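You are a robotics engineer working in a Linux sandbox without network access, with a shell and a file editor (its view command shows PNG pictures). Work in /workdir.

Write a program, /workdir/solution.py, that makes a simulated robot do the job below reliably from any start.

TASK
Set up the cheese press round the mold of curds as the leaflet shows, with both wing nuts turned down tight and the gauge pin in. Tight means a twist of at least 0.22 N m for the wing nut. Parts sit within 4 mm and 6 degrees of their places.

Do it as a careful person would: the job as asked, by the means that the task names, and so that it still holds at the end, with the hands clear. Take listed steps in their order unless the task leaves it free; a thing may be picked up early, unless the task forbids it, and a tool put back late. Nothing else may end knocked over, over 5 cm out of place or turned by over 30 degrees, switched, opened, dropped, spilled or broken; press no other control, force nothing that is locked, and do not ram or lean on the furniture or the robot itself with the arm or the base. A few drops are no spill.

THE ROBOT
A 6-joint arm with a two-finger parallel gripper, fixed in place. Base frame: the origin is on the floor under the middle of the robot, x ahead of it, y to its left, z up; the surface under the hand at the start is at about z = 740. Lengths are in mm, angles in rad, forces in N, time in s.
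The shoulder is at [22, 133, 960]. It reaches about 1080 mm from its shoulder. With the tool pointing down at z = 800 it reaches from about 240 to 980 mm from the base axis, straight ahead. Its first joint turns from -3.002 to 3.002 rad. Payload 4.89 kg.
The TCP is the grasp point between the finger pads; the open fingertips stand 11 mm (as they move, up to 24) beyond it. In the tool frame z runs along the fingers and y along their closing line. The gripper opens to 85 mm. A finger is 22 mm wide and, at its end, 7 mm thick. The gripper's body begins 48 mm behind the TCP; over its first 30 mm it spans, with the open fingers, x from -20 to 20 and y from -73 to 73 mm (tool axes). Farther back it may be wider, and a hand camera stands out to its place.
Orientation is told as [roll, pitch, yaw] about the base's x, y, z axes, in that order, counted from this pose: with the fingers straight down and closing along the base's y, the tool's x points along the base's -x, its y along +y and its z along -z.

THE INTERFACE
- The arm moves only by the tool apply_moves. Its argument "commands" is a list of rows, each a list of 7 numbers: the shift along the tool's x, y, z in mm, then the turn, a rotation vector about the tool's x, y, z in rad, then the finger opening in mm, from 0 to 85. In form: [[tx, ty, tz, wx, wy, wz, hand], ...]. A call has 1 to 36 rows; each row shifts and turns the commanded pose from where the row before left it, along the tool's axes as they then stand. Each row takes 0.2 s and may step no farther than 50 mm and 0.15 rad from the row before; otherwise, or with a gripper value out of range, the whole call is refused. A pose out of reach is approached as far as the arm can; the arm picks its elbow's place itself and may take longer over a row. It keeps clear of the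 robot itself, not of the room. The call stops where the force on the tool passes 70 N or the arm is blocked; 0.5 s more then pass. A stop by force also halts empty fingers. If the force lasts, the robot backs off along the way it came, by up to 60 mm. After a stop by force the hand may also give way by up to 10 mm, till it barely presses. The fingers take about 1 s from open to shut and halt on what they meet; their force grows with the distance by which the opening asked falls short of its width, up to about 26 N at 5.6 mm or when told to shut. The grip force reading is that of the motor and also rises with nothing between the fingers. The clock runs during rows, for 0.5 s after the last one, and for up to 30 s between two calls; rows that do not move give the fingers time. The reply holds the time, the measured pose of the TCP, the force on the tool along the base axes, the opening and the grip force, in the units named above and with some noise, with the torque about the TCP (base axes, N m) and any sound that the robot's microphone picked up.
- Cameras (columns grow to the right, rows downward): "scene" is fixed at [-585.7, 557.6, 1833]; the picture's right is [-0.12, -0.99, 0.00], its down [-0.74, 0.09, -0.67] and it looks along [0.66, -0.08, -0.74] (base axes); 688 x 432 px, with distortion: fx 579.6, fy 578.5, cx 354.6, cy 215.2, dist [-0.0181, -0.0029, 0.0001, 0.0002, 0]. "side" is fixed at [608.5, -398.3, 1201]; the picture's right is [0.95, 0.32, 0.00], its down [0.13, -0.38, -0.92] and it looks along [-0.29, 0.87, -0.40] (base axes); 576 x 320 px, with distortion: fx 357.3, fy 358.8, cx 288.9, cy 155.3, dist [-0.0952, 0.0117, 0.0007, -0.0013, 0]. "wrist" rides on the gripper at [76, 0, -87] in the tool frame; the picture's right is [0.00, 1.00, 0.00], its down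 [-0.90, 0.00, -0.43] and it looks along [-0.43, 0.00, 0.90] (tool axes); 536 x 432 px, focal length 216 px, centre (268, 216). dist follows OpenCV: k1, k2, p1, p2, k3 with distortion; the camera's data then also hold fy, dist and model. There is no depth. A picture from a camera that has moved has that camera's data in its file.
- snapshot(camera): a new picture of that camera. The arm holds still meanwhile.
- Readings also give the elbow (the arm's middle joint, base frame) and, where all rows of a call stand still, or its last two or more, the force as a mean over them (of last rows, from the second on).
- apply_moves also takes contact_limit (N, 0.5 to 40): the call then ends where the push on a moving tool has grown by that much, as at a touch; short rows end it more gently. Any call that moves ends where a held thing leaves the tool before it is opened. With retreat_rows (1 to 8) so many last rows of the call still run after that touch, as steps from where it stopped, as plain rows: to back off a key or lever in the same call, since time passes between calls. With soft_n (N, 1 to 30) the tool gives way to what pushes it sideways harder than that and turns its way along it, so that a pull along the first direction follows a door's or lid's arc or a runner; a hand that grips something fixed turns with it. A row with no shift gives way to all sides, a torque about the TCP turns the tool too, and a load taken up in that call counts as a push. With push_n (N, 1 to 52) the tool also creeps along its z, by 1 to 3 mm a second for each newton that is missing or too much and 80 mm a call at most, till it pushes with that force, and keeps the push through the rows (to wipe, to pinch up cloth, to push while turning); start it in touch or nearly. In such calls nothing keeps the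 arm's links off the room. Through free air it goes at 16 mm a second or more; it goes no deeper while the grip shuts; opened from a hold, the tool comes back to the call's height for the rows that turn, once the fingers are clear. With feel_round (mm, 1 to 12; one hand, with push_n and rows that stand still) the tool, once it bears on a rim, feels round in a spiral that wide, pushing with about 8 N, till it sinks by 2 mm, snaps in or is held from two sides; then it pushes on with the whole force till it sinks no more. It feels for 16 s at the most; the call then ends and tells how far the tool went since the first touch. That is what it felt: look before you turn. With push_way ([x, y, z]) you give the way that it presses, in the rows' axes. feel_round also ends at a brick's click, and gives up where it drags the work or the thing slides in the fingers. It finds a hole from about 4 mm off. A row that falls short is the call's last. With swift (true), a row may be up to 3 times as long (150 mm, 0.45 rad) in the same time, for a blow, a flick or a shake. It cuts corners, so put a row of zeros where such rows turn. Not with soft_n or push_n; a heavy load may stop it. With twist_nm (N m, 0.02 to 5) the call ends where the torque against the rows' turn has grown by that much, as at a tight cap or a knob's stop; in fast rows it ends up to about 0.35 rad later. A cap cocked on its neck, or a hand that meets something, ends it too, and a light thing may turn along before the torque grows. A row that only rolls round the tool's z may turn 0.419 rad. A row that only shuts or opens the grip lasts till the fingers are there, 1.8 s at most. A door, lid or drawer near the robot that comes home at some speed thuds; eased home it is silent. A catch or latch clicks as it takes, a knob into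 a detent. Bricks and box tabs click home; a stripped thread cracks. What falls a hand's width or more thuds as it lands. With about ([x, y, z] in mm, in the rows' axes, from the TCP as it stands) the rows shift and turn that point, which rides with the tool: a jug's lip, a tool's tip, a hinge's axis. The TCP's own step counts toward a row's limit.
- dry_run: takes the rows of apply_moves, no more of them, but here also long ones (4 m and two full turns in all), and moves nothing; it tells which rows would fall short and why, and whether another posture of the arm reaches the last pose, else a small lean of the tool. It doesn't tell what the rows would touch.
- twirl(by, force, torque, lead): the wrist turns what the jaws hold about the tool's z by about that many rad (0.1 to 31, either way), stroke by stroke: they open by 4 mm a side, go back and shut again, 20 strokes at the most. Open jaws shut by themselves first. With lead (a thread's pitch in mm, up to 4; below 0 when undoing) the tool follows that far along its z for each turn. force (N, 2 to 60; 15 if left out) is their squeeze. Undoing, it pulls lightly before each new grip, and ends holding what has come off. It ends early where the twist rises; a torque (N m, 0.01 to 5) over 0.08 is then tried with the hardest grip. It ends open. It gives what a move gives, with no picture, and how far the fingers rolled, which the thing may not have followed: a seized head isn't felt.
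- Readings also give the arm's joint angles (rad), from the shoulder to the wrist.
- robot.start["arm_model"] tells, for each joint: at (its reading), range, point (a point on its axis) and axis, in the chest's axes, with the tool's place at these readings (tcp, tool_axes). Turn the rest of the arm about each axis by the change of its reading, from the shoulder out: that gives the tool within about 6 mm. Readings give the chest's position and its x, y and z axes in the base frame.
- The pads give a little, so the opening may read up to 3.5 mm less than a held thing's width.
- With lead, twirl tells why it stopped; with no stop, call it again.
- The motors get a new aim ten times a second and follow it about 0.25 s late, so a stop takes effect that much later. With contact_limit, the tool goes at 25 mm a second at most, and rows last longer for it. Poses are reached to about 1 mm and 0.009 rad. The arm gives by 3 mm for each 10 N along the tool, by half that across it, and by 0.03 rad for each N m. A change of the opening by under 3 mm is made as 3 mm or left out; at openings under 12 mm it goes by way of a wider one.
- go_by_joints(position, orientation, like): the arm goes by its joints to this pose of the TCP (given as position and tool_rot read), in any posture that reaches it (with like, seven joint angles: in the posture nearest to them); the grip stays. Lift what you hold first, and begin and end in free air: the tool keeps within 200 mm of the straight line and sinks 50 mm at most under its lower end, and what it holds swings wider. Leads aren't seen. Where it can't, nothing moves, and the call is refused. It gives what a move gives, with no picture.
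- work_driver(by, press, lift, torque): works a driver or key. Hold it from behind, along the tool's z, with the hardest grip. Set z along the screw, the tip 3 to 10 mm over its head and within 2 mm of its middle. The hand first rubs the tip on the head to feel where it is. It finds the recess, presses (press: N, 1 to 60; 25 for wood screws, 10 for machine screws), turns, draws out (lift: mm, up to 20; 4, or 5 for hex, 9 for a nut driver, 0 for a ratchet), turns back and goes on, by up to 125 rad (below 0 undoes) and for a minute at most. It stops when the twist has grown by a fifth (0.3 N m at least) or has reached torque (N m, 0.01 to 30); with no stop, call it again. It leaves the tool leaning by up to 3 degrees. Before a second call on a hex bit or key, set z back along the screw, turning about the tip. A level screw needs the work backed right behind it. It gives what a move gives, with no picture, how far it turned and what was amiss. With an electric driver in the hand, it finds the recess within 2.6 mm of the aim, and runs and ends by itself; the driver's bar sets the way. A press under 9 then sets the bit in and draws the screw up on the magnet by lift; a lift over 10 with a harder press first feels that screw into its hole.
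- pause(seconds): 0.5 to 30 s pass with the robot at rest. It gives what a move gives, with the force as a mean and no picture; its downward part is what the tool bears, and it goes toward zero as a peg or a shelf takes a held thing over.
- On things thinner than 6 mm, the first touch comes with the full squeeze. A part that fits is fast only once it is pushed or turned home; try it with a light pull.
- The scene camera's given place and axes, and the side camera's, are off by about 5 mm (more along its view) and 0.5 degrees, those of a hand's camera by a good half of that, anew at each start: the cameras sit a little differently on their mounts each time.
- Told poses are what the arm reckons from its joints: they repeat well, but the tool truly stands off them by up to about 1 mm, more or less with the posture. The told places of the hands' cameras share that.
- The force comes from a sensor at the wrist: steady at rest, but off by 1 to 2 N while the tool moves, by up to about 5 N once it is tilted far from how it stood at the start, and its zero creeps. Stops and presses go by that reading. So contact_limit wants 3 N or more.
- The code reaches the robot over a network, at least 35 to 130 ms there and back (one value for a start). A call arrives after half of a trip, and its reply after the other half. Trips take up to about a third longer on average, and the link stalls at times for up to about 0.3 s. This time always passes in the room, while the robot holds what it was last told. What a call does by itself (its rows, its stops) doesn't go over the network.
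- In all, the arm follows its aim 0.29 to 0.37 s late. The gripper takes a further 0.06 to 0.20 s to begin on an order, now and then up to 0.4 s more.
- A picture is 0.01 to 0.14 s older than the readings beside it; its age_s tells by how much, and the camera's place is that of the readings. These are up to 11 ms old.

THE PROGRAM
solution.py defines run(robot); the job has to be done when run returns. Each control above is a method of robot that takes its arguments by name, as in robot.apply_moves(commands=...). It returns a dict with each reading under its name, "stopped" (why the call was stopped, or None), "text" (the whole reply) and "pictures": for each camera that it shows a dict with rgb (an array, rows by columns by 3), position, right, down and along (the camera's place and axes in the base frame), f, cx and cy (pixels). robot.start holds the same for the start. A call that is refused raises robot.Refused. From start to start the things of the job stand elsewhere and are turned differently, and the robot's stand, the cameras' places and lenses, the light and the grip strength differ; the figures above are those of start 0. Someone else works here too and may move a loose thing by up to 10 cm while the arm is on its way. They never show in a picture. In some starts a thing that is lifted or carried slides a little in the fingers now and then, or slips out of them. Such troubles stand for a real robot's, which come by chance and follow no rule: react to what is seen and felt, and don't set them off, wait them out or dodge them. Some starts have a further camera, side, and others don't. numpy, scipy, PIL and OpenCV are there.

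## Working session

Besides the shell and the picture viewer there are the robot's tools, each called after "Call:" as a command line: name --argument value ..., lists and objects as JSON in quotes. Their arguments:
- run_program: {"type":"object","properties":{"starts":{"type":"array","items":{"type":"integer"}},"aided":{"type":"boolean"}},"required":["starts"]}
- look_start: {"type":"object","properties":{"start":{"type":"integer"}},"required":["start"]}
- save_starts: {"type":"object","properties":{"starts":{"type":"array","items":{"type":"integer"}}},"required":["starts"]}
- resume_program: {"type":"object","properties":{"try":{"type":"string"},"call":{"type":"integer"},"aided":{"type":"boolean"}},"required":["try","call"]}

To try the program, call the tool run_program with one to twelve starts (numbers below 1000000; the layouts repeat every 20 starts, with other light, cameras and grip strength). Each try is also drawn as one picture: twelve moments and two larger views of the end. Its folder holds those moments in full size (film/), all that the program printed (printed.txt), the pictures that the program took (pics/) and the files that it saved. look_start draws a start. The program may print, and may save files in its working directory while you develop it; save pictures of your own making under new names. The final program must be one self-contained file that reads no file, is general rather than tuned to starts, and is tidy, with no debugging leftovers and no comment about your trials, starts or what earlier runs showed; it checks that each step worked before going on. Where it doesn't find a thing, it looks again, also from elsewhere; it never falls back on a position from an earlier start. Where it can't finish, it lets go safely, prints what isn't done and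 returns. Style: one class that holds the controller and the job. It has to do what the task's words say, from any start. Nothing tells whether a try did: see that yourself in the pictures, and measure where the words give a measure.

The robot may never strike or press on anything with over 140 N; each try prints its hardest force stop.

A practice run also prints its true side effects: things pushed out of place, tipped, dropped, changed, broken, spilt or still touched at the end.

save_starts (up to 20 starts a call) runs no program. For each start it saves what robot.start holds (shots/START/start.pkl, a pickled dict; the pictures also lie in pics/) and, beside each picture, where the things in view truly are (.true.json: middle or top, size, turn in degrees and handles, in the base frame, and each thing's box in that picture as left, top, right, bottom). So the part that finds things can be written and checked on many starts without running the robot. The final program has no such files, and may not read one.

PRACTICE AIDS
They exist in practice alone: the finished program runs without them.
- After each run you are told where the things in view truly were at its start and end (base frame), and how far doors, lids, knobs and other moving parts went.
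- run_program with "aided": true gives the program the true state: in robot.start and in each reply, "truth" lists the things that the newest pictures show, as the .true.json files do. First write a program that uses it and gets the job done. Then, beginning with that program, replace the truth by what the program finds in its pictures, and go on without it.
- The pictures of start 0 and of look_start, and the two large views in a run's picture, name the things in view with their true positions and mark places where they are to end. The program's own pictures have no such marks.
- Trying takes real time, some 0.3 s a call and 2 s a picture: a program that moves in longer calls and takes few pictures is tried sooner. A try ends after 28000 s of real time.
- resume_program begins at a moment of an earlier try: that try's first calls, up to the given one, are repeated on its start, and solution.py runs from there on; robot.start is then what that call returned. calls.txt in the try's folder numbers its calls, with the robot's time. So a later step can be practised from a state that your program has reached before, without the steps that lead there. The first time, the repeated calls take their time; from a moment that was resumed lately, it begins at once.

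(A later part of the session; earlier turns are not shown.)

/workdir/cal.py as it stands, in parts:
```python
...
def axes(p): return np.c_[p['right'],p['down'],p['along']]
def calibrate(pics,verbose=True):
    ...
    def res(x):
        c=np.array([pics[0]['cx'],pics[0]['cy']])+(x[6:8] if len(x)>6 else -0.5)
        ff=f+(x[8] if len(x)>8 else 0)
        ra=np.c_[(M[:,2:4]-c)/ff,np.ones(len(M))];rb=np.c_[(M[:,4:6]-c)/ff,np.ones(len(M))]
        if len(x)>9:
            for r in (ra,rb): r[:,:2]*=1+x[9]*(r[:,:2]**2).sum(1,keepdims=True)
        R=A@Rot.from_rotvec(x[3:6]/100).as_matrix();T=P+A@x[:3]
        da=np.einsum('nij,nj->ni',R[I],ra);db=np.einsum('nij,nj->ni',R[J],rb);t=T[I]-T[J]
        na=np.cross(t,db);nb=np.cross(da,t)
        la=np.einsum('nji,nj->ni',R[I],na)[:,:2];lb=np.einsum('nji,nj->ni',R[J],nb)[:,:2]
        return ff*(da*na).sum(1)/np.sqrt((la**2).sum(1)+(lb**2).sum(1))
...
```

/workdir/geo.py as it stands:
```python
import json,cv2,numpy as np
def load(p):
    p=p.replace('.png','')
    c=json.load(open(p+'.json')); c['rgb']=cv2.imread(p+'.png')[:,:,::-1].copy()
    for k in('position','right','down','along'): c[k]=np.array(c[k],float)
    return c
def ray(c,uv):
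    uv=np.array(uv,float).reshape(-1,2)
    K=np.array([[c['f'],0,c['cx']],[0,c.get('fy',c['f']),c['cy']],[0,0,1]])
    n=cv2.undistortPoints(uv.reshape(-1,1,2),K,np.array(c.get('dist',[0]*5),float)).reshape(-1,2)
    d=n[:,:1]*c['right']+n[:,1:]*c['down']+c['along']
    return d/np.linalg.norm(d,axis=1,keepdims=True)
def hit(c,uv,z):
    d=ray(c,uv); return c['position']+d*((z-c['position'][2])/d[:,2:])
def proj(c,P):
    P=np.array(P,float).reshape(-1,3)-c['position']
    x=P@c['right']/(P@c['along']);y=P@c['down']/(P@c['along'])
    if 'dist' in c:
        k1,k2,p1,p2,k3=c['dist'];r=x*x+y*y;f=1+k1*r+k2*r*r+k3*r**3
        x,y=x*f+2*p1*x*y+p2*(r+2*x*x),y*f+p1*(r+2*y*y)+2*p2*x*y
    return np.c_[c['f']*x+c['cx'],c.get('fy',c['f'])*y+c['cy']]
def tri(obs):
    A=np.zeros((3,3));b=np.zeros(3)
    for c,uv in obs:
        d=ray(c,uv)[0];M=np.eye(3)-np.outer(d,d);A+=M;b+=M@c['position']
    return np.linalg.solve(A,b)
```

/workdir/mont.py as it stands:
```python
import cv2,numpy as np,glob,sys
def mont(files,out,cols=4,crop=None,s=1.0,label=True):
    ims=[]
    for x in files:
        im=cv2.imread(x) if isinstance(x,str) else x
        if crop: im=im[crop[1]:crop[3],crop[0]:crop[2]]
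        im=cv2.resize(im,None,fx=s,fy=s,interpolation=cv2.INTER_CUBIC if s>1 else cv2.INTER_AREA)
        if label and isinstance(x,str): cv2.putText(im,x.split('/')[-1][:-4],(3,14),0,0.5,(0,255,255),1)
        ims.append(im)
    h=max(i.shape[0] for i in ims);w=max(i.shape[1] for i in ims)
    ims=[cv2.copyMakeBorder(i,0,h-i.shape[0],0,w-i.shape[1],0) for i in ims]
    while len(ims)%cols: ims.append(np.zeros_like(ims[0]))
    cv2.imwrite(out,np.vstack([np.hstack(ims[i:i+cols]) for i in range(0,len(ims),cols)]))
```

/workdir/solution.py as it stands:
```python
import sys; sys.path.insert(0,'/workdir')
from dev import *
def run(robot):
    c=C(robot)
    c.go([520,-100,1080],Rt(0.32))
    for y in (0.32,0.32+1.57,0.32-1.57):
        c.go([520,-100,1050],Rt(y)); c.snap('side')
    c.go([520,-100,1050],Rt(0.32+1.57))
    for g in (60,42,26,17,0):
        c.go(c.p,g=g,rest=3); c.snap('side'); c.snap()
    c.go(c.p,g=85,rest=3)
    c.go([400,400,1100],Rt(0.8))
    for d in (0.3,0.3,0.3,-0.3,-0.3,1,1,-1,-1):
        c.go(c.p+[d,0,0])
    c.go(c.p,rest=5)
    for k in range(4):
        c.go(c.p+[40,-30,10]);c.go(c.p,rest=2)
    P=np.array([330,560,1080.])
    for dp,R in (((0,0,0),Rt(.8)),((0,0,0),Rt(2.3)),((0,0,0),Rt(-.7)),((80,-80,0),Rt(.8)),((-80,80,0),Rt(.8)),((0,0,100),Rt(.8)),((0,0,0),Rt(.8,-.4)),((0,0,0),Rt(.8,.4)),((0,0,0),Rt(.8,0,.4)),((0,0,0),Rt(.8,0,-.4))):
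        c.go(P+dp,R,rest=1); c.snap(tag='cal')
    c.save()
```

View /workdir/pics/a.png

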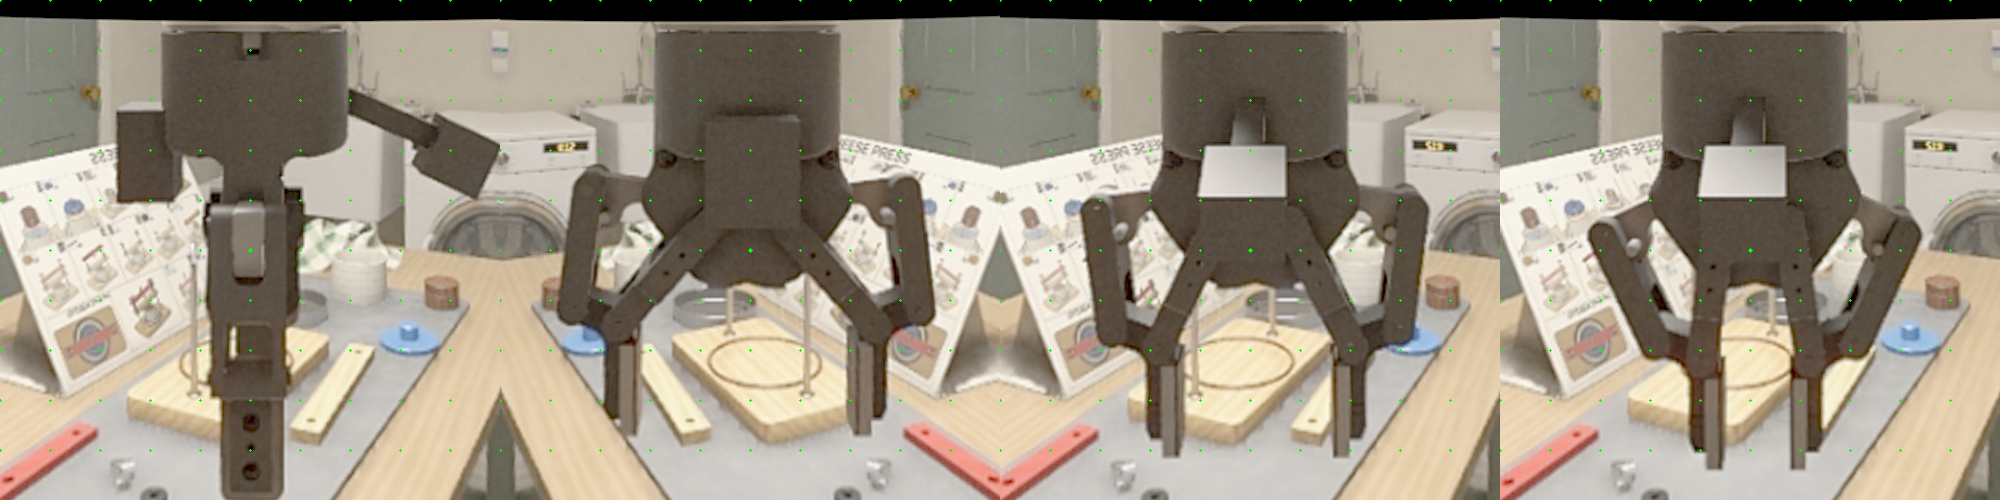

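```bash
mkdir -p /workdir/src; cd /workdir
cat > src/1_geometry.py <<'E'
"""Sets up a cheese press round a mold of curds, step by step as its leaflet shows.

Every part is known by its shape and found by fitting that shape to the edges in the hand
camera's pictures. Lengths are in mm, angles in rad, and poses are 4 x 4 matrices.
"""
from types import SimpleNamespace

import cv2
import numpy as np
from scipy.optimize import least_squares
from scipy.spatial import cKDTree
from scipy.spatial.transform import Rotation

X, Y, Z = np.eye(3)
DOWN = np.diag([-1.0, 1.0, -1.0])       # the tool's axes at zero roll, pitch and yaw


# ---------------------------------------------------------------------------- geometry

def unit(vector):
    vector = np.asarray(vector, float)
    return vector / (np.linalg.norm(vector, axis=-1, keepdims=True) + 1e-12)


def turn(vector):
    """The rotation matrix of a rotation vector."""
    return cv2.Rodrigues(np.asarray(vector, float))[0]


def rotvec(matrix):
    return Rotation.from_matrix(matrix[:3, :3]).as_rotvec()


def pose(place=(0, 0, 0), axes=np.eye(3)):
    matrix = np.eye(4)
    matrix[:3, :3], matrix[:3, 3] = axes, place
    return matrix


def inverse(frame):
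    return pose(-frame[:3, :3].T @ frame[:3, 3], frame[:3, :3].T)


def carry(frame, points):
    """Points given in a frame, in that frame's parent."""
    return np.asarray(points, float) @ frame[:3, :3].T + frame[:3, 3]


def shifted(frame, by):
    return pose(frame[:3, 3] + by, frame[:3, :3])


def heading(vector):
    return np.arctan2(vector[1], vector[0])


def bearing(angle):
    """The level direction at this angle from x."""
    return np.array([np.cos(angle), np.sin(angle), 0.0])


def angle_between(a, b):
    return np.arccos(np.clip(unit(a) @ unit(b), -1, 1))


def swing(a, b):
    """The smallest rotation that takes direction a to direction b."""
    axis = np.cross(a, b)
    if np.linalg.norm(axis) < 1e-9:
        axis = np.cross(a, unit([0.6, 0.7, 0.1]))
    return turn(unit(axis) * angle_between(a, b))


def flat_distance(a, b):
    return np.hypot(a[0] - b[0], a[1] - b[1])


def tube(inner, outer, low, high, x=0.0):
    """An upright tube, or with inner = 0 a cylinder."""
    return SimpleNamespace(inner=inner, outer=outer, low=low, high=high, x=x, planes=None)


def prism(polygon, low, high, axes=np.eye(3)):
    """A convex polygon (corners anticlockwise) drawn out along the third of the axes."""
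    corners = np.array(polygon, float)
    sides = np.roll(corners, -1, axis=0) - corners
    normals = unit(np.c_[sides[:, 1], -sides[:, 0], np.zeros(len(sides))])
    reach = np.r_[(normals[:, :2] * corners).sum(1), high, -low]
    return SimpleNamespace(corners=corners, low=low, high=high, axes=axes, reach=reach,
                           planes=np.r_[normals, [Z, -Z]] @ axes.T)


def box(x, y, z, chamfer=0.0):
    (x0, x1), (y0, y1), c = sorted(x), sorted(y), chamfer
    corners = [(x0 + c, y0), (x1 - c, y0), (x1, y0 + c), (x1, y1 - c),
               (x1 - c, y1), (x0 + c, y1), (x0, y1 - c), (x0, y0 + c)]
    return prism(corners if c else corners[::2], *sorted(z))


def hidden(solids, points, eye, skin=0.25):
    """Which of the points the solids hide from the eye."""
    sight = eye - points + 1e-9
    covered = np.zeros(len(points), bool)
    for solid in solids:
        if solid.planes is None:
            ends = (np.array([[solid.low + skin], [solid.high - skin]]) - points[:, 2]) / sight[:, 2]
            enter, leave = np.clip(np.sort(ends, axis=0), 0, 1)
            start, step = points[:, :2] - (solid.x, 0), sight[:, :2]
            nearest = np.clip(-(start * step).sum(1) / (step * step).sum(1), enter, leave)
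            near, a, b = (np.hypot(*(start + t[:, None] * step).T) for t in (nearest, enter, leave))
            covered |= ((enter < leave) & (near < solid.outer - skin)
                        & (np.maximum(a, b) > solid.inner + skin))
        else:
            rate = sight @ solid.planes.T
            cut = (solid.reach - skin - points @ solid.planes.T) / rate
            covered |= np.where(rate < 0, cut, 0).max(1) < np.where(rate > 0, cut, 1).min(1)
    return covered


def distance_to(solids, points):
    """About how far each point lies outside the solids; below zero inside them."""
    nearest = np.full(len(points), np.inf)
    for solid in solids:
        if solid.planes is None:
            radius = np.hypot(points[:, 0] - solid.x, points[:, 1])
            gaps = np.c_[radius - solid.outer, solid.inner - radius if solid.inner else -radius - 99,
                         points[:, 2] - solid.high, solid.low - points[:, 2]]
        else:
            gaps = points @ solid.planes.T - solid.reach
        nearest = np.minimum(nearest, gaps.max(1))
    return nearest


def circle(radius, z, step, x=0.0):
    """Points on a level circle, each followed by its tangent."""
    angles = np.linspace(0, 2 * np.pi, max(12, int(2 * np.pi * radius / step)), endpoint=False)
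    c, s, zero = np.cos(angles), np.sin(angles), np.zeros(len(angles))
    return np.c_[x + radius * c, radius * s, z + zero, -s, c, zero]


def line(a, b, step):
    """Points on a straight edge, each followed by its tangent."""
    a, b = np.asarray(a, float), np.asarray(b, float)
    count = max(1, round(np.linalg.norm(b - a) / step))
    along = (np.arange(count)[:, None] + 0.5) / count
    return np.c_[a + along * (b - a), np.tile(unit(b - a), (count, 1))]


def rims(solid, step, levels=None):
    """The edges round a solid's two end faces, or round its cuts at other levels."""
    levels = (solid.low, solid.high) if levels is None else levels
    if solid.planes is None:
        return np.vstack([circle(r, z, step, solid.x)
                          for r in (solid.inner, solid.outer) if r for z in levels])
    return np.vstack([line(solid.axes @ (*a, z), solid.axes @ (*b, z), step) for z in levels
                      for a, b in zip(solid.corners, np.roll(solid.corners, -1, axis=0))])


def skin_points(solids, step):
    """Points spread over the solids' sides."""
    return np.vstack([rims(s, step, np.linspace(s.low, s.high, 2 + int((s.high - s.low) / step)))
                      for s in solids])[:, :3]


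def shape(solids, step, marks=(), edges=None):
    """A part: its solids, and the edges that show on it, with round marks (radius, z, x)."""
    edges = [rims(solid, step) for solid in solids] if edges is None else edges
    edges = np.vstack(edges + [circle(r, z, min(step, 2.0) if r < 10 else step, x) for r, z, x in marks])
    edges = edges[distance_to(solids, edges[:, :3]) > -0.2]
    skin = skin_points(solids, 5.0)
    return SimpleNamespace(solids=solids, edges=edges, step=step, skin=skin,
                           radius=np.linalg.norm(skin, axis=1).max())


E
cat > src/3_vision.py <<'E'
# ---------------------------------------------------------------------------- vision

def find_edges(rgb):
    """Places, normals' angles and weights of a picture's sharp edges; soft shadows are left out."""
    fine, wide = cv2.GaussianBlur(rgb, (0, 0), 0.6), cv2.GaussianBlur(rgb, (0, 0), 2.5)
    gx, gy, wx, wy = (cv2.Scharr(im, -1, dx, 1 - dx, scale=1 / 32) for im in (fine, wide) for dx in (1, 0))
    xx, yy, xy = (gx * gx).mean(2), (gy * gy).mean(2), (gx * gy).mean(2)
    angle = 0.5 * np.arctan2(2 * xy, xx - yy)
    size = np.sqrt(0.5 * (xx + yy + np.hypot(xx - yy, 2 * xy)))
    c, s = np.cos(angle), np.sin(angle)
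    slope = np.sqrt(((wx * c[..., None] + wy * s[..., None]) ** 2).mean(2))
    rows, cols = np.indices(size.shape, np.float32)
    ahead, behind = (cv2.remap(size, cols + k * c, rows + k * s, cv2.INTER_CUBIC) for k in (1, -1))
    floor = np.percentile(size[:250], 25)
    strength = (size - slope - 0.5 * floor) / (wide.mean(2) + 25)
    keep = (size >= ahead) & (size > behind) & (strength > 0.005)
    offset = 0.5 * (ahead - behind)[keep] / (2 * size - ahead - behind)[keep]
    places = np.c_[cols[keep] + offset * c[keep], rows[keep] + offset * s[keep]]
    return places, angle[keep], np.clip(strength[keep] / 0.025, 0, 1)


def make_view(picture, camera, blockers=()):
    """A picture made ready for fitting; blockers are (solids, pose) of things in the way."""
    rgb = np.asarray(picture["rgb"], np.float32)
    places, angles, weights = find_edges(rgb)
    doubled = np.c_[np.cos(2 * angles), np.sin(2 * angles)]
    field = np.zeros((*rgb.shape[:2], 2), np.float32)
    cols, rows = np.clip(places.round().astype(int), 0, (rgb.shape[1] - 1, rgb.shape[0] - 1)).T
    field[rows, cols] = doubled * weights[:, None]
    return SimpleNamespace(
        rgb=cv2.GaussianBlur(rgb, (0, 0), 0.8), camera=camera, blockers=list(blockers), picture=picture,
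        focal=np.array([picture["f"], picture.get("fy", picture["f"])]), dist=picture.get("dist"),
        centre=np.array([picture["cx"], picture["cy"]]) - 0.5, size=np.array(rgb.shape[1::-1]),
        places=places, doubled=doubled, weights=weights, field=field, blurred={},
        tree=cKDTree(np.c_[places, 2.0 * doubled]))


def told_camera(picture):
    return pose(picture["position"], np.c_[picture["right"], picture["down"], picture["along"]])


def project(view, points):
    """Pixels of points in the base frame; far outside the picture for those behind the camera."""
    local = (points - view.camera[:3, 3]) @ view.camera[:3, :3]
    flat = local[..., :2] / np.maximum(local[..., 2:], 1e-3)
    if view.dist is not None:
        r2 = np.minimum((flat * flat).sum(-1, keepdims=True), 1.5)
        flat = flat * (1 + view.dist[0] * r2 + view.dist[1] * r2 * r2)
    return flat * view.focal + view.centre


def in_picture(view, pixels, margin=3):
    return ((pixels > margin) & (pixels < view.size - 1 - margin)).all(-1)


def visible(view, points):
    """Which points lie in the picture with no known thing before them."""
    seen = in_picture(view, project(view, points))
    for solids, frame in view.blockers:
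        back = inverse(frame)
        seen[seen] = ~hidden(solids, carry(back, points[seen]), carry(back, view.camera[:3, 3]))
    return seen


def look_up(image, pixels):
    """The image's values at the nearest pixels."""
    cols = np.clip(pixels[..., 0] + 0.5, 0, image.shape[1] - 1).astype(np.intp)
    rows = np.clip(pixels[..., 1] + 0.5, 0, image.shape[0] - 1).astype(np.intp)
    return image[rows, cols]


def edge_field(view, blur):
    """Near edges, a vector of up to unit length at twice the angle of their normal."""
    if blur not in view.blurred:
        field = cv2.GaussianBlur(view.field, (0, 0), blur) * np.float32(2.6 * blur)
        view.blurred[blur] = field / np.maximum(1, np.linalg.norm(field, axis=2, keepdims=True))
    return view.blurred[blur]


def outline(part, frame, view):
    """The part's edges that this view should show: points, pixels and normals in the picture."""
    eye = carry(inverse(frame), view.camera[:3, 3])
    edges = [part.edges]
    for solid in part.solids:
        if solid.planes is None and solid.high - solid.low > 5:
            ratio = solid.outer / flat_distance(eye, (solid.x, 0))
            for side in (1, -1) if ratio < 0.9 else ():
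                angle = heading(eye - solid.x * X) + side * np.arccos(ratio)
                foot = solid.x * X + solid.outer * bearing(angle)
                edges.append(line(foot + solid.low * Z, foot + solid.high * Z, part.step))
    edges = np.vstack(edges)
    edges = edges[~hidden(part.solids, edges[:, :3], eye)]
    points = carry(frame, edges[:, :3])
    pixels = project(view, points)
    along = project(view, points + 0.1 * edges[:, 3:] @ frame[:3, :3].T) - pixels
    length = np.linalg.norm(along, axis=1) * np.linalg.norm(points - view.camera[:3, 3], axis=1)
    keep = visible(view, points) & (length > 0.03 * view.focal[0])
    return points[keep], pixels[keep], unit(along[keep, ::-1] * (-1, 1))


def double_angle(normals):
    return np.c_[normals[:, 0] ** 2 - normals[:, 1] ** 2, 2 * normals[:, 0] * normals[:, 1]]


def match(view, pixels, normals, reach):
    """For each point of an outline, how far off the nearest like edge is and how well it agrees."""
    doubled = double_angle(normals)
    _, index = view.tree.query(np.c_[pixels, 2.0 * doubled])
    offset = view.places[index] - pixels
    across = (offset * normals).sum(1)
    aside = np.maximum((offset * offset).sum(1) - across ** 2 - 0.6, 0)
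    parallel = np.clip((view.doubled[index] * doubled).sum(1), 0, 1) ** 2
    return across, view.weights[index] * parallel * np.exp(-0.5 * (across ** 2 + 0.5 * aside) / reach ** 2)


def agreement(part, frame, views, reach=0.8):
    """The share of the part's outline that the pictures show, from 0 to 1."""
    found = [match(view, *outline(part, frame, view)[1:], reach)[1] for view in views]
    found = np.concatenate(found)
    return found.sum() / (len(found) + 8)


def fit(part, frame, views, slack=(30, 30, 30, 1, 1, 1), axes=np.eye(3), reaches=(2.5, 1.7, 1.2, 0.9, 0.7)):
    """Moves a pose until the part's outline lies on the edges.

    slack tells how far it may well be off, along and about the given axes.
    """
    spread = np.kron(np.eye(2), axes)
    stiffness = spread @ np.diag(1 / np.square(slack)) @ spread.T
    first = frame
    for reach in reaches:
        outlines = [(view, *outline(part, frame, view)) for view in views]
        local = [carry(inverse(frame), points) for _, points, _, _ in outlines]
        for _ in range(2):
            normal = stiffness + np.diag([0.02, 0.02, 0.02, 4, 4, 4])
            pull = stiffness @ np.r_[first[:3, 3] - frame[:3, 3], rotvec(first @ inverse(frame))]
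            for (view, _, _, normals), points in zip(outlines, local):
                points = carry(frame, points)
                pixels = project(view, points)
                across, weight = match(view, pixels, normals, reach)
                rate = np.stack([((project(view, points + 0.1 * step) - pixels) * normals).sum(1)
                                 for step in np.eye(3)], axis=1) * 10
                rate = np.c_[rate, np.cross(points - frame[:3, 3], rate)]
                normal += rate.T @ (rate * weight[:, None])
                pull += rate.T @ (across * weight)
            step = np.linalg.solve(normal, pull)
            frame = pose(frame[:3, 3] + step[:3], turn(step[3:]) @ frame[:3, :3])
    return frame


def sweep(part, frame, views, shifts, blur, count=60):
    """A rough agreement of the part with the pictures, for each of many shifts of its pose."""
    total, weight = np.zeros(len(shifts)), 0.0
    for view in views:
        points, _, normals = outline(part, frame, view)
        if len(points) >= 8:
            pick = np.linspace(0, len(points) - 1, min(count, len(points))).astype(int)
            field = look_up(edge_field(view, blur), project(view, points[pick] + shifts[:, None]))
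            total += (field * double_angle(normals[pick])).sum(2).mean(1) * len(points)
            weight += len(points)
    return total / (weight + 8)


def grid(reach, step):
    """Level shifts within a circle."""
    x, y = np.mgrid[-(reach // step):reach // step + 1, -(reach // step):reach // step + 1] * step
    inside = np.hypot(x, y) <= reach
    return np.c_[x[inside], y[inside], np.zeros(inside.sum())]


def mount_error(pictures):
    """How the hand camera truly sits against its told pose, from what its pictures have in common."""
    sift, matcher = cv2.SIFT_create(1500, contrastThreshold=0.02), cv2.BFMatcher()
    features = []
    for picture in pictures:
        grey = cv2.cvtColor(np.asarray(picture["rgb"], np.uint8), cv2.COLOR_RGB2GRAY)
        above_fingers = np.zeros_like(grey)
        above_fingers[:int(0.57 * len(grey))] = 255
        keys, marks = sift.detectAndCompute(grey, above_fingers)
        flat = (cv2.KeyPoint_convert(keys) + 0.25 - (picture["cx"], picture["cy"])) / picture["f"]
        features.append((np.c_[flat, np.ones(len(flat))], marks))
    pairs = [(i, j, features[i][0][a.queryIdx], features[j][0][a.trainIdx])
             for i in range(len(pictures)) for j in range(i)
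             if np.linalg.norm(np.subtract(pictures[i]["position"], pictures[j]["position"])) > 30
             for a, b in matcher.knnMatch(features[i][1], features[j][1], k=2)
             if a.distance < 0.7 * b.distance]
    first, second, rays_a, rays_b = (np.array(column) for column in zip(*pairs))
    told = np.array([told_camera(picture) for picture in pictures])

    def misses(error):
        cameras = told @ pose(error[:3], turn(error[3:] / 100))
        a, b = cameras[first, :3, :3], cameras[second, :3, :3]
        baseline = cameras[first, :3, 3] - cameras[second, :3, 3]
        line_a = np.einsum("nji,nj->ni", a, np.cross(baseline, np.einsum("nij,nj->ni", b, rays_b)))
        line_b = np.einsum("nji,nj->ni", b, np.cross(np.einsum("nij,nj->ni", a, rays_a), baseline))
        scale = np.sqrt((line_a[:, :2] ** 2 + line_b[:, :2] ** 2).sum(1))
        return pictures[0]["f"] * (rays_a * line_a).sum(1) / scale

    error = np.zeros(6)
    for tolerance in (3, 1, 0.3):
        error = least_squares(misses, error, loss="cauchy", f_scale=tolerance).x
    return pose(error[:3], turn(error[3:] / 100)), int((abs(misses(error)) < 0.5).sum())


E
cat > src/2_parts.py <<'E'
# ---------------------------------------------------------------------------- the parts and the hand

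ROD_X, ROD_TOP, BOARD = 95.0, 180.0, 22.0     # the base's origin is the middle of its top face
MAT = 12.0                                    # the mat's thickness


def wing(side):
    corners = [(7.5, -7.7), (17, -4.5), (21, 3), (19.7, 9.8), (15.7, 10.3), (7.5, 1.0)]
    return prism(corners, -1.5, 1.5, np.c_[side * X, Z, -side * Y])


RODS = [tube(0, 4, 0, ROD_TOP - 1, x) for x in (-ROD_X, ROD_X)]
PARTS = {
    "base": shape([box((-130, 130), (-75, 75), (-BOARD, 0), 7)] + RODS, 5.0,
                  [(66, 0, 0), (70, 0, 0)] + [(r, z, x) for x in (-ROD_X, ROD_X) for r, z in ((8.5, 2), (3, ROD_TOP))]),
    "dish": shape([tube(63, 65, -11, 11), tube(0, 63, -11, -9)], 4.0),
    "mold": shape([tube(42, 45, -32.5, 32.5), tube(0, 42, -32.5, 15)], 3.0),
    "follower": shape([tube(0, 41, -14.5, -6.5), tube(0, 12, -6.5, 14.5)], 2.5),
    "pusher": shape([tube(0, 27, -19, 19)], 2.5),
    "press bar": shape([box((-115, 115), (-17, 17), (-8, 8))], 4.0, [(5, 8, x) for x in (-ROD_X, ROD_X)]),
    "seat": shape([tube(5, 12.8, -4, 4)], 1.5),
    "spring": shape([tube(6, 8.5, -16, 16)], 1.5),
    "top bar": shape([box((-115, 115), (-14, 14), (-6, 6))], 4.0, [(5, 6, x) for x in (-ROD_X, 0, ROD_X)]),
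    "collar": shape([tube(5, 10.8, -4, 4)], 1.5),
    "nut": shape([tube(4, 8.3, -10.5, 1.5), wing(1), wing(-1)], 1.5),
    "pin": shape([tube(0, 4, -40, 28), tube(0, 9, 28, 40)], 2.0),
}


def fingertip(opening):
    """How far the fingertips stand beyond the TCP at this opening."""
    return np.sqrt(57.1 ** 2 - (opening / 2 - 5) ** 2) - 32.5


def hand(opening):
    """The solids of the hand, in the tool frame."""
    tip, half = fingertip(opening), opening / 2
    solids = [box((-20, 20), (-43, 43), (-98, -48)), tube(0, 40, -200, -97),
              box((38, 99), (-14, 14), (-124, -82)), box((-54, -28), (-16, 16), (-117, -80))]
    for side in (1, -1):
        solids += [box((-11, 11), (side * half, side * (half + 7)), (tip - 38, tip)),
                   box((-12, 12), (side * (half + 5), side * (half + 14)), (tip - 38, tip - 5)),
                   box((-19, 19), (side * half, side * (half + 33)), (-50, tip - 36)),
                   box((-19, 19), (side * 10, side * max(66, half + 33)), (-92, -48))]
    return solids


E
cat > build.py <<'E'
import glob,sys
src=''.join(open(f).read() for f in sorted(glob.glob('/workdir/src/[0-9]_*.py')))
src=src.rstrip()+'\n'
open('/workdir/core.py','w').write(src)
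if len(sys.argv)>1:
    open('/workdir/solution.py','w').write(src+('' if sys.argv[1]=='final' else '\n\n'+open(sys.argv[1]).read()))
E
python3 build.py
cat > viz.py <<'E'
from core import *
import core,pickle,json,glob
from mont import mont
a_=0.4307;b_=np.sqrt(1-a_*a_)
NOMINAL=pose([76.3,.4,-85.5],np.array([[0,-b_,-a_],[1,0,0],[0,-a_,b_]]))
def view_of(p,err,opening=85):
    cam=told_camera(p); tool=cam@inverse(NOMINAL)
    v=make_view(p,cam@err,[([s for i,s in enumerate(hand(opening+0)) if i not in(1,2)],tool)]); v.tool=tool; return v
def draw(v,items,centre=None,half=40,s=5,edges=False,gamma=0.7,text=None):
    if centre is None: centre=items[0][1][:3,3]
    c=project(v,np.array(centre,float)); x0,y0=(c-half).round().astype(int)
    im=np.asarray(v.picture['rgb'])[:,:,::-1]
    im=cv2.warpAffine(np.ascontiguousarray(im),np.array([[s,0,-x0*s],[0,s,-y0*s]],float),(int(2*half*s),int(2*half*s)),flags=cv2.INTER_CUBIC)
    im=(255*(im/255.)**gamma).astype(np.uint8)
    if edges:
        for p,w in zip(v.places,v.weights):
            q=((p-(x0,y0))*s).round().astype(int)
            if (q>=0).all() and (q<len(im)).all(): cv2.circle(im,tuple(map(int,q)),1,(0,int(255*w),255),-1)
    for part,f in items:
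        _,px,n=outline(part,f,v)
        if len(px)==0: continue
        w=match(v,px,n,.8)[1]
        for p,ww in zip(px,w): cv2.circle(im,tuple(map(int,((p-(x0,y0))*s).round())),1,(0,255,0) if ww>.4 else (255,0,255),-1)
    if text: cv2.putText(im,text,(3,14),0,0.45,(0,255,255),1)
    return im
E
python3 - <<'E'
from viz import *
from geo import load
import time
err=pose([1.63,-1.89,3.96],turn(np.array([.05,.52,.19])/100))
V={i:view_of(load('runs/004_start0/pics/%03d_wrist'%i),err) for i in (6,8,12,15,19,21,26,28,40,42,56,59,61,63,65,69,71,73,76,78,80,82,85,87,50,53,46,48)}
ims=[]
def t(k,f,ids,half,s):
    vs=[V[i] for i in ids];t0=time.time()
    g=fit(PARTS[k],f,vs);g=fit(PARTS[k],g,vs)
    print(k,g[:3,3].round(1),g[:3,2].round(3),np.degrees(heading(g[:3,0])).round(1),agreement(PARTS[k],g,vs).round(2),round(time.time()-t0,2))
    for v in vs[:2]: ims.append(draw(v,[(PARTS[k],g)],half=half,s=s))
yaw=lambda d:turn(Z*np.radians(d))
t('nut',pose([519,371,760],np.c_[Y,Z,X]),(6,8,12,15),50,4)
t('seat',pose([496,325,756]),(12,15,6,8,19),40,5)
t('collar',pose([477,257,756]),(19,21,15),40,5)
t('spring',pose([392,183,749],swing(Z,unit([1,1,0]))),(26,28),40,5)
t('spring',pose([615,130,756]),(40,42),40,5)
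t('pin',pose([500,155,792]),(46,48),80,2.5)
t('dish',pose([222,722,763]),(69,71,73,63,65),80,2.5)
t('mold',pose([82,770,784]),(71,73,76),80,2.5)
t('follower',pose([89,570,766]),(78,80,82,65),66.7,3)
t('pusher',pose([-26,693,771]),(76,82,73),66.7,3)
mont(ims,'pics/a.png',5)
E
```

```text
nut [519.2 371.2 759.7] [ 1.    -0.002  0.025] 89.8 0.54 0.07
seat [495.6 324.7 754.9] [0.026 0.037 0.999] 10.8 0.63 0.07
collar [476.6 257.4 754.8] [ 0.005 -0.066  0.998] -12.8 0.7 0.04
spring [392.2 183.1 747.6] [ 0.716  0.698 -0.019] -46.9 0.4 0.03
spring [615.2 130.  754.7] [-0.038 -0.015  0.999] 7.2 0.58 0.03
pin [500.3 154.7 788.9] [-0.006  0.008  1.   ] -8.1 0.58 0.03
dish [222.3 722.7 761.6] [ 0.009 -0.003  1.   ] -19.8 0.6 0.12
mold [ 82.8 770.4 783.6] [-0.001 -0.003  1.   ] -10.6 0.58 0.07
follower [ 88.6 571.2 763.8] [-0.044  0.     0.999] 25.5 0.61 0.07
pusher [-25.7 693.5 769. ] [ 0.004 -0.003  1.   ] 25.0 0.7 0.04
```

View /workdir/pics/a.png

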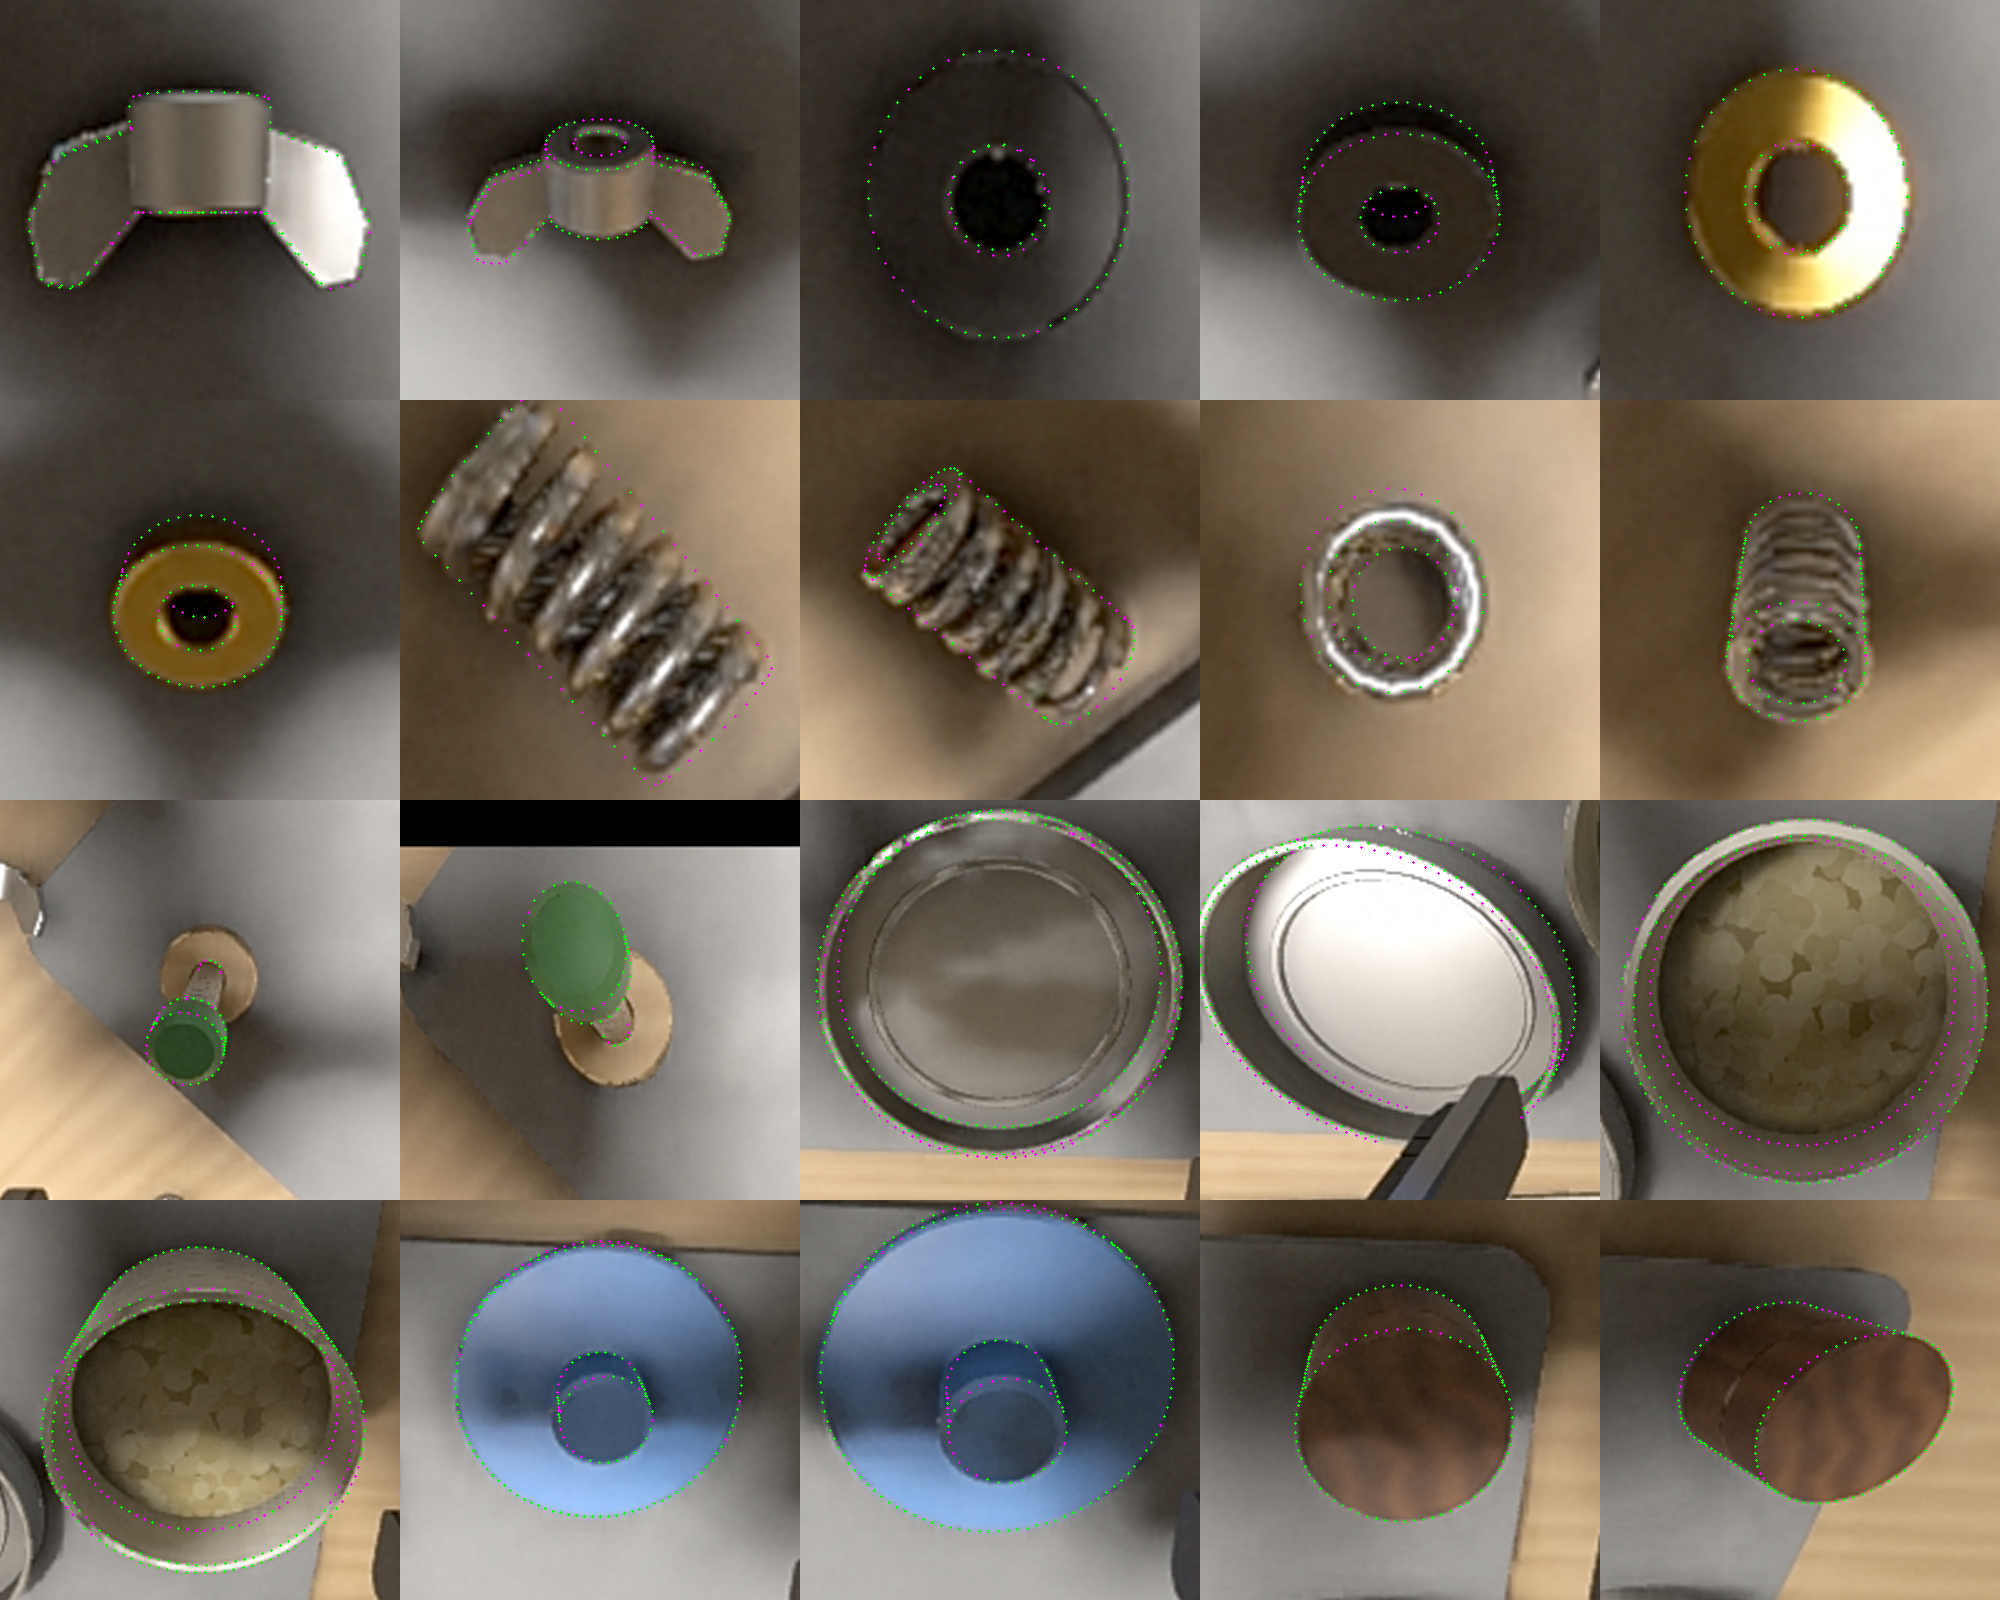

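```bash
cd /workdir; cat > src/4_arm.py <<'E'
# ---------------------------------------------------------------------------- the arm

def arm_pose(arm, joints):
    """The tool's pose at these joint angles, with a point on each joint's axis and the axes."""
    frame, points, axes = arm.chest, [], []
    for point, axis, change in zip(arm.points, arm.axes, joints - arm.at):
        points.append(carry(frame, point))
        axes.append(frame[:3, :3] @ axis)
        rotation = turn(axis * change)
        frame = frame @ pose(point - rotation @ point, rotation)
    return frame @ arm.tool, np.array(points), np.array(axes)


def arm_joints(arm, tool, near):
    """Joint angles close to the given ones that bring the tool to a pose, or None."""
    joints = np.array(near, float)
    for _ in range(30):
        reached, points, axes = arm_pose(arm, joints)
        rotation = cv2.Rodrigues(tool[:3, :3] @ reached[:3, :3].T)[0].ravel()
        miss = np.r_[(tool[:3, 3] - reached[:3, 3]) / 400, rotation]
        if abs(miss).max() < 1e-3:
            return joints
        rates = np.c_[np.cross(axes, reached[:3, 3] - points) / 400, axes].T
        step = np.linalg.solve(rates.T @ rates + 1e-4 * np.eye(6), rates.T @ miss)
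        joints += step / max(1, abs(step).max() / 0.4)
    return None


def arm_balls(arm, joints):
    """Middles and radii of balls that cover the forearm and the wrist."""
    _, points, axes = arm_pose(arm, joints)
    links = [(points[2], points[3] - 120 * axes[2], 42), (points[3] + 160 * axes[3], points[4], 46),
             (points[4], points[5] - 100 * axes[5], 46), (points[5] - 140 * axes[5], points[5], 46)]
    along = np.linspace(0, 1, 9)[:, None]
    return (np.vstack([a + along * (b - a) for a, b, _ in links]),
            np.repeat([radius for _, _, radius in links], len(along)))


def tool_axes(yaw, pitch=0.0, roll=0.0):
    return turn(yaw * Z) @ turn(pitch * Y) @ turn(roll * X) @ DOWN


def poses_between(start, goal, step=40.0, long_way=False):
    """Poses along a straight move, in steps that one row may take."""
    lean = rotvec(swing(start[:3, 2], goal[:3, 2]))
    twist = rotvec((turn(lean) @ start[:3, :3]).T @ goal[:3, :3])[2]
    twist -= 2 * np.pi * np.sign(twist) * long_way
    shift = goal[:3, 3] - start[:3, 3]
    count = int(np.ceil(max(np.linalg.norm(shift) / step, np.hypot(np.linalg.norm(lean), twist) / 0.14, 1)))
    return [pose(start[:3, 3] + t * shift, turn(t * lean) @ start[:3, :3] @ turn(t * twist * Z))
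            for t in np.arange(1, count + 1) / count]


class Setback(Exception):
    """A step went wrong."""


E
cat > src/5_control.py <<'E'
# ---------------------------------------------------------------------------- the controller and the job

class CheesePress:
    """Drives the robot through the leaflet's steps."""

    def __init__(self, robot):
        self.robot, self.reading = robot, robot.start
        model = robot.start["arm_model"]
        self.turning = [i for i, axis in enumerate(model["axis"]) if any(axis)]
        at, limits, points, axes = (np.array(model[key], float)[self.turning]
                                    for key in ("at", "range", "point", "axis"))
        self.arm = SimpleNamespace(
            at=at, limits=limits, points=points, axes=unit(axes),
            chest=pose(robot.start["chest position"], np.transpose(robot.start["chest axes"])),
            tool=pose(model["tcp"], Rotation.from_matrix(np.transpose(model["tool_axes"])).as_matrix()))
        self.opening = 85.0             # as last asked for
        self.table = 740.0              # the height of the table's top
        self.mat = None                 # the mat's solids and pose
        self.things = []                # all that is known to stand about
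        self.held = None                # the thing in the fingers; its pose is then in the tool frame
        self.mount = inverse(self.tool()) @ told_camera(robot.start["pictures"]["wrist"])
        self.mount_error = np.eye(4)

    # ------------------------------------------------------------------------ moving

    def tool(self):
        roll, pitch, yaw = self.reading["tool_rot"]
        return pose(self.reading["position"], tool_axes(yaw, pitch, roll))

    def joints(self):
        return np.array(self.reading["joint angles"], float)[self.turning]

    def send(self, poses, rest=0, **options):
        """Runs through poses, then stands still for some rows; tells why the call stopped, if it did."""
        rows, last = [], self.tool()
        for target in poses:
            step = inverse(last) @ target
            rows.append([*step[:3, 3].tolist(), *rotvec(step).tolist(), float(self.opening)])
            last = target
        rows += [[0.0] * 6 + [float(self.opening)]] * rest
        for first in range(0, len(rows), 36):
            self.reading = self.robot.apply_moves(commands=rows[first:first + 36], **options)
            if self.reading["stopped"]:
                return self.reading["stopped"]
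        return None

    def glide(self, goal, step=40.0, rest=0, **options):
        """A straight move."""
        return self.send(poses_between(self.tool(), goal, step), rest, **options)

    def set_fingers(self, opening):
        self.opening = float(np.clip(opening, 0, 85))
        self.send([], rest=2)

    def obstacles(self, ignore=()):
        """Points on all the things that the arm has to keep off."""
        return np.vstack([[(0, 0, -1e4)]] + [
            carry(thing.pose, thing.part.skin) for thing in self.things
            if thing is not self.held and not any(thing is other for other in ignore)])

    def clearance(self, tool, opening, points, joints=None):
        """The narrowest gap between the hand, with its load and the arm, and the points."""
        near = carry(inverse(tool), points[np.linalg.norm(points - tool[:3, 3], axis=1) < 230])
        gaps = [60.0, *distance_to(hand(opening), near)]
        if self.held is not None:
            gaps += [*distance_to(self.held.part.solids, carry(inverse(self.held.pose), near))]
        if joints is not None:
            middles, radii = arm_balls(self.arm, joints)
            gaps += [*(middles[:, 2] - radii - self.table - MAT)]
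            high = points[points[:, 2] > (middles[:, 2] - radii).min() - 30]
            if len(high):
                gaps += [*(cKDTree(high).query(middles)[0] - radii)]
        return min(gaps)

    def within_limits(self, joints, margin=0.04):
        return joints is not None and bool(
            ((joints > self.arm.limits[:, 0] + margin) & (joints < self.arm.limits[:, 1] - margin)).all()
            and abs(np.sin(joints[4])) > 0.25)

    def posture(self, tool):
        """The joint angles for a pose, elbow up as at the start, or None where it is out of reach."""
        joints = self.arm.at.copy()
        start = arm_pose(self.arm, joints)[0]
        joints[0] += heading(tool[:3, 3]) - heading(start[:3, 3])
        start = arm_pose(self.arm, joints)[0]
        level = pose(tool[:3, 3], swing(start[:3, 2], tool[:3, 2]) @ start[:3, :3])
        for stage in poses_between(start, level, 300)[2::3] + [level]:
            joints = arm_joints(self.arm, stage, joints)
            if joints is None:
                return None
        joints[5] = (joints[5] + rotvec(inverse(level) @ tool)[2] + np.pi) % (2 * np.pi) - np.pi
        return joints if self.within_limits(joints) else None

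    def way_to(self, goal, margin):
        """Poses of a free way to a goal: straight if that will do, else up, across and down."""
        start, points = self.tool(), self.obstacles()
        opening = self.reading["grip_width"]
        margin = min(margin, self.clearance(start, opening, points, self.joints()) - 1.5,
                     self.clearance(goal, opening, points, self.posture(goal)) - 1.5)
        low = min(start[2, 3], goal[2, 3])
        for height in (None, 130, 190, 260, 310, 370):
            over = [start, goal] if height is None else [
                shifted(end, max(0, self.table + height - end[2, 3]) * Z) for end in (start, goal)]
            if height is None and low < self.table + 95 and flat_distance(start[:3, 3], goal[:3, 3]) > 30:
                continue
            for long_way in (False, True):
                way = poses_between(*over, long_way=long_way)
                if over[0][2, 3] > start[2, 3]:
                    way = poses_between(start, over[0]) + [over[0]] + way
                if over[1][2, 3] > goal[2, 3]:
                    way = way + [over[1]] + poses_between(over[1], goal)
                joints, free = self.joints(), True
                for before, tool in zip([start] + way, way):
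                    joints = arm_joints(self.arm, tool, joints)
                    if not self.within_limits(joints, 0.01):
                        break
                    halfway = shifted(tool, (before - tool)[:3, 3] / 2)
                    free = min(self.clearance(tool, opening, points, joints),
                               self.clearance(halfway, opening, points)) >= margin
                    if not free:
                        break
                else:
                    return way
                if not free and joints is not None and long_way:
                    break
        return None

    def travel(self, goal, margin=20.0):
        """Goes through free air to a pose and comes to rest there."""
        way = self.way_to(goal, margin)
        if way is None:
            raise Setback("no free way for the arm")
        stop = self.send(way, rest=1)
        if stop:
            raise Setback(stop)

    # ------------------------------------------------------------------------ looking

    def snap(self):
        return self.robot.snapshot(camera="wrist")["pictures"]["wrist"]

    def view(self, picture=None):
        """A calibrated view of the hand camera, with the tool's pose at that moment."""
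        picture = self.snap() if picture is None else picture
        told = told_camera(picture)
        tool = told @ inverse(self.mount)
        solids = hand(self.reading["grip_width"])
        view = make_view(picture, told @ self.mount_error, [(solids[:1] + solids[4:], tool)])
        view.tool = tool
        return view

E
cat > collect.py <<'E'
import pickle
NAMES={'cheese press base':'base','whey dish':'dish','curd mold':'mold','follower disc':'follower','pusher block':'pusher','press bar':'press bar','top bar':'top bar','spring seat':'seat','press spring':'spring','brass collar':'collar','gauge pin':'pin','wing nut':'nut'}
def run(robot):
    import time
    c=CheesePress(robot); shots=[]; t0=time.process_time()
    for x in robot.start['truth']:
        k=NAMES.get(x['name'])
        if k: c.things.append(SimpleNamespace(kind=k,part=PARTS[k],pose=pose(np.array(x['centre'])-(79*Z if k=='base' else 0),turn(Z*np.radians(x['yaw'])))))
    B=[t for t in c.things if t.kind=='base'][0].pose
    u=B[:3,0]*np.sign(B[0,0]); v=np.cross(Z,u); yaw=heading(v); P=B[:3,3]*[1,1,0]
    def shot(T,tag):
        if c.posture(T) is None or c.clearance(T,85,c.obstacles(),c.posture(T))<15: print('skip',tag); return
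        try: c.travel(T)
        except Setback as e: print(tag,e); return
        p=dict(c.snap()); p['tag']=tag; p['reading']={k:w for k,w in c.reading.items() if k not in('pictures','text','truth')}; shots.append(p)
    for du,dv,z,dy,pit in ((0,-70,1060,0,-.4),(0,-70,1060,0,.35),(0,-70,1060,1.5,0),(0,-70,1060,-1.5,0),(-160,-80,1010,0,0),(-330,-100,950,0,0),(0,-120,1010,0,0),(200,-100,1000,0,0),(300,-10,930,0,0),(300,-130,930,0,0),(450,-130,930,0,0),(450,-10,930,0,0)):
        shot(pose(P+du*u+dv*v+z*Z,tool_axes(yaw+dy,pit)),'survey')
    for i,t in enumerate(c.things):
        if t.kind in('base','press bar','top bar','pin'): continue
        h=880 if t.kind=='mold' else 862
        for du,dv in ((0,70),(-65,-5),(65,-5)):
            shot(pose(t.pose[:3,3]*[1,1,0]+du*u+dv*v+h*Z,tool_axes(yaw)),i)
    pickle.dump(dict(shots=shots,truth=robot.start['truth'],start={k:w for k,w in robot.start.items()},end=c.reading.get('truth')),open('shots.pkl','wb'))
    print(time.process_time()-t0)
E
python3 build.py collect.py
```

```text
(no output)
```

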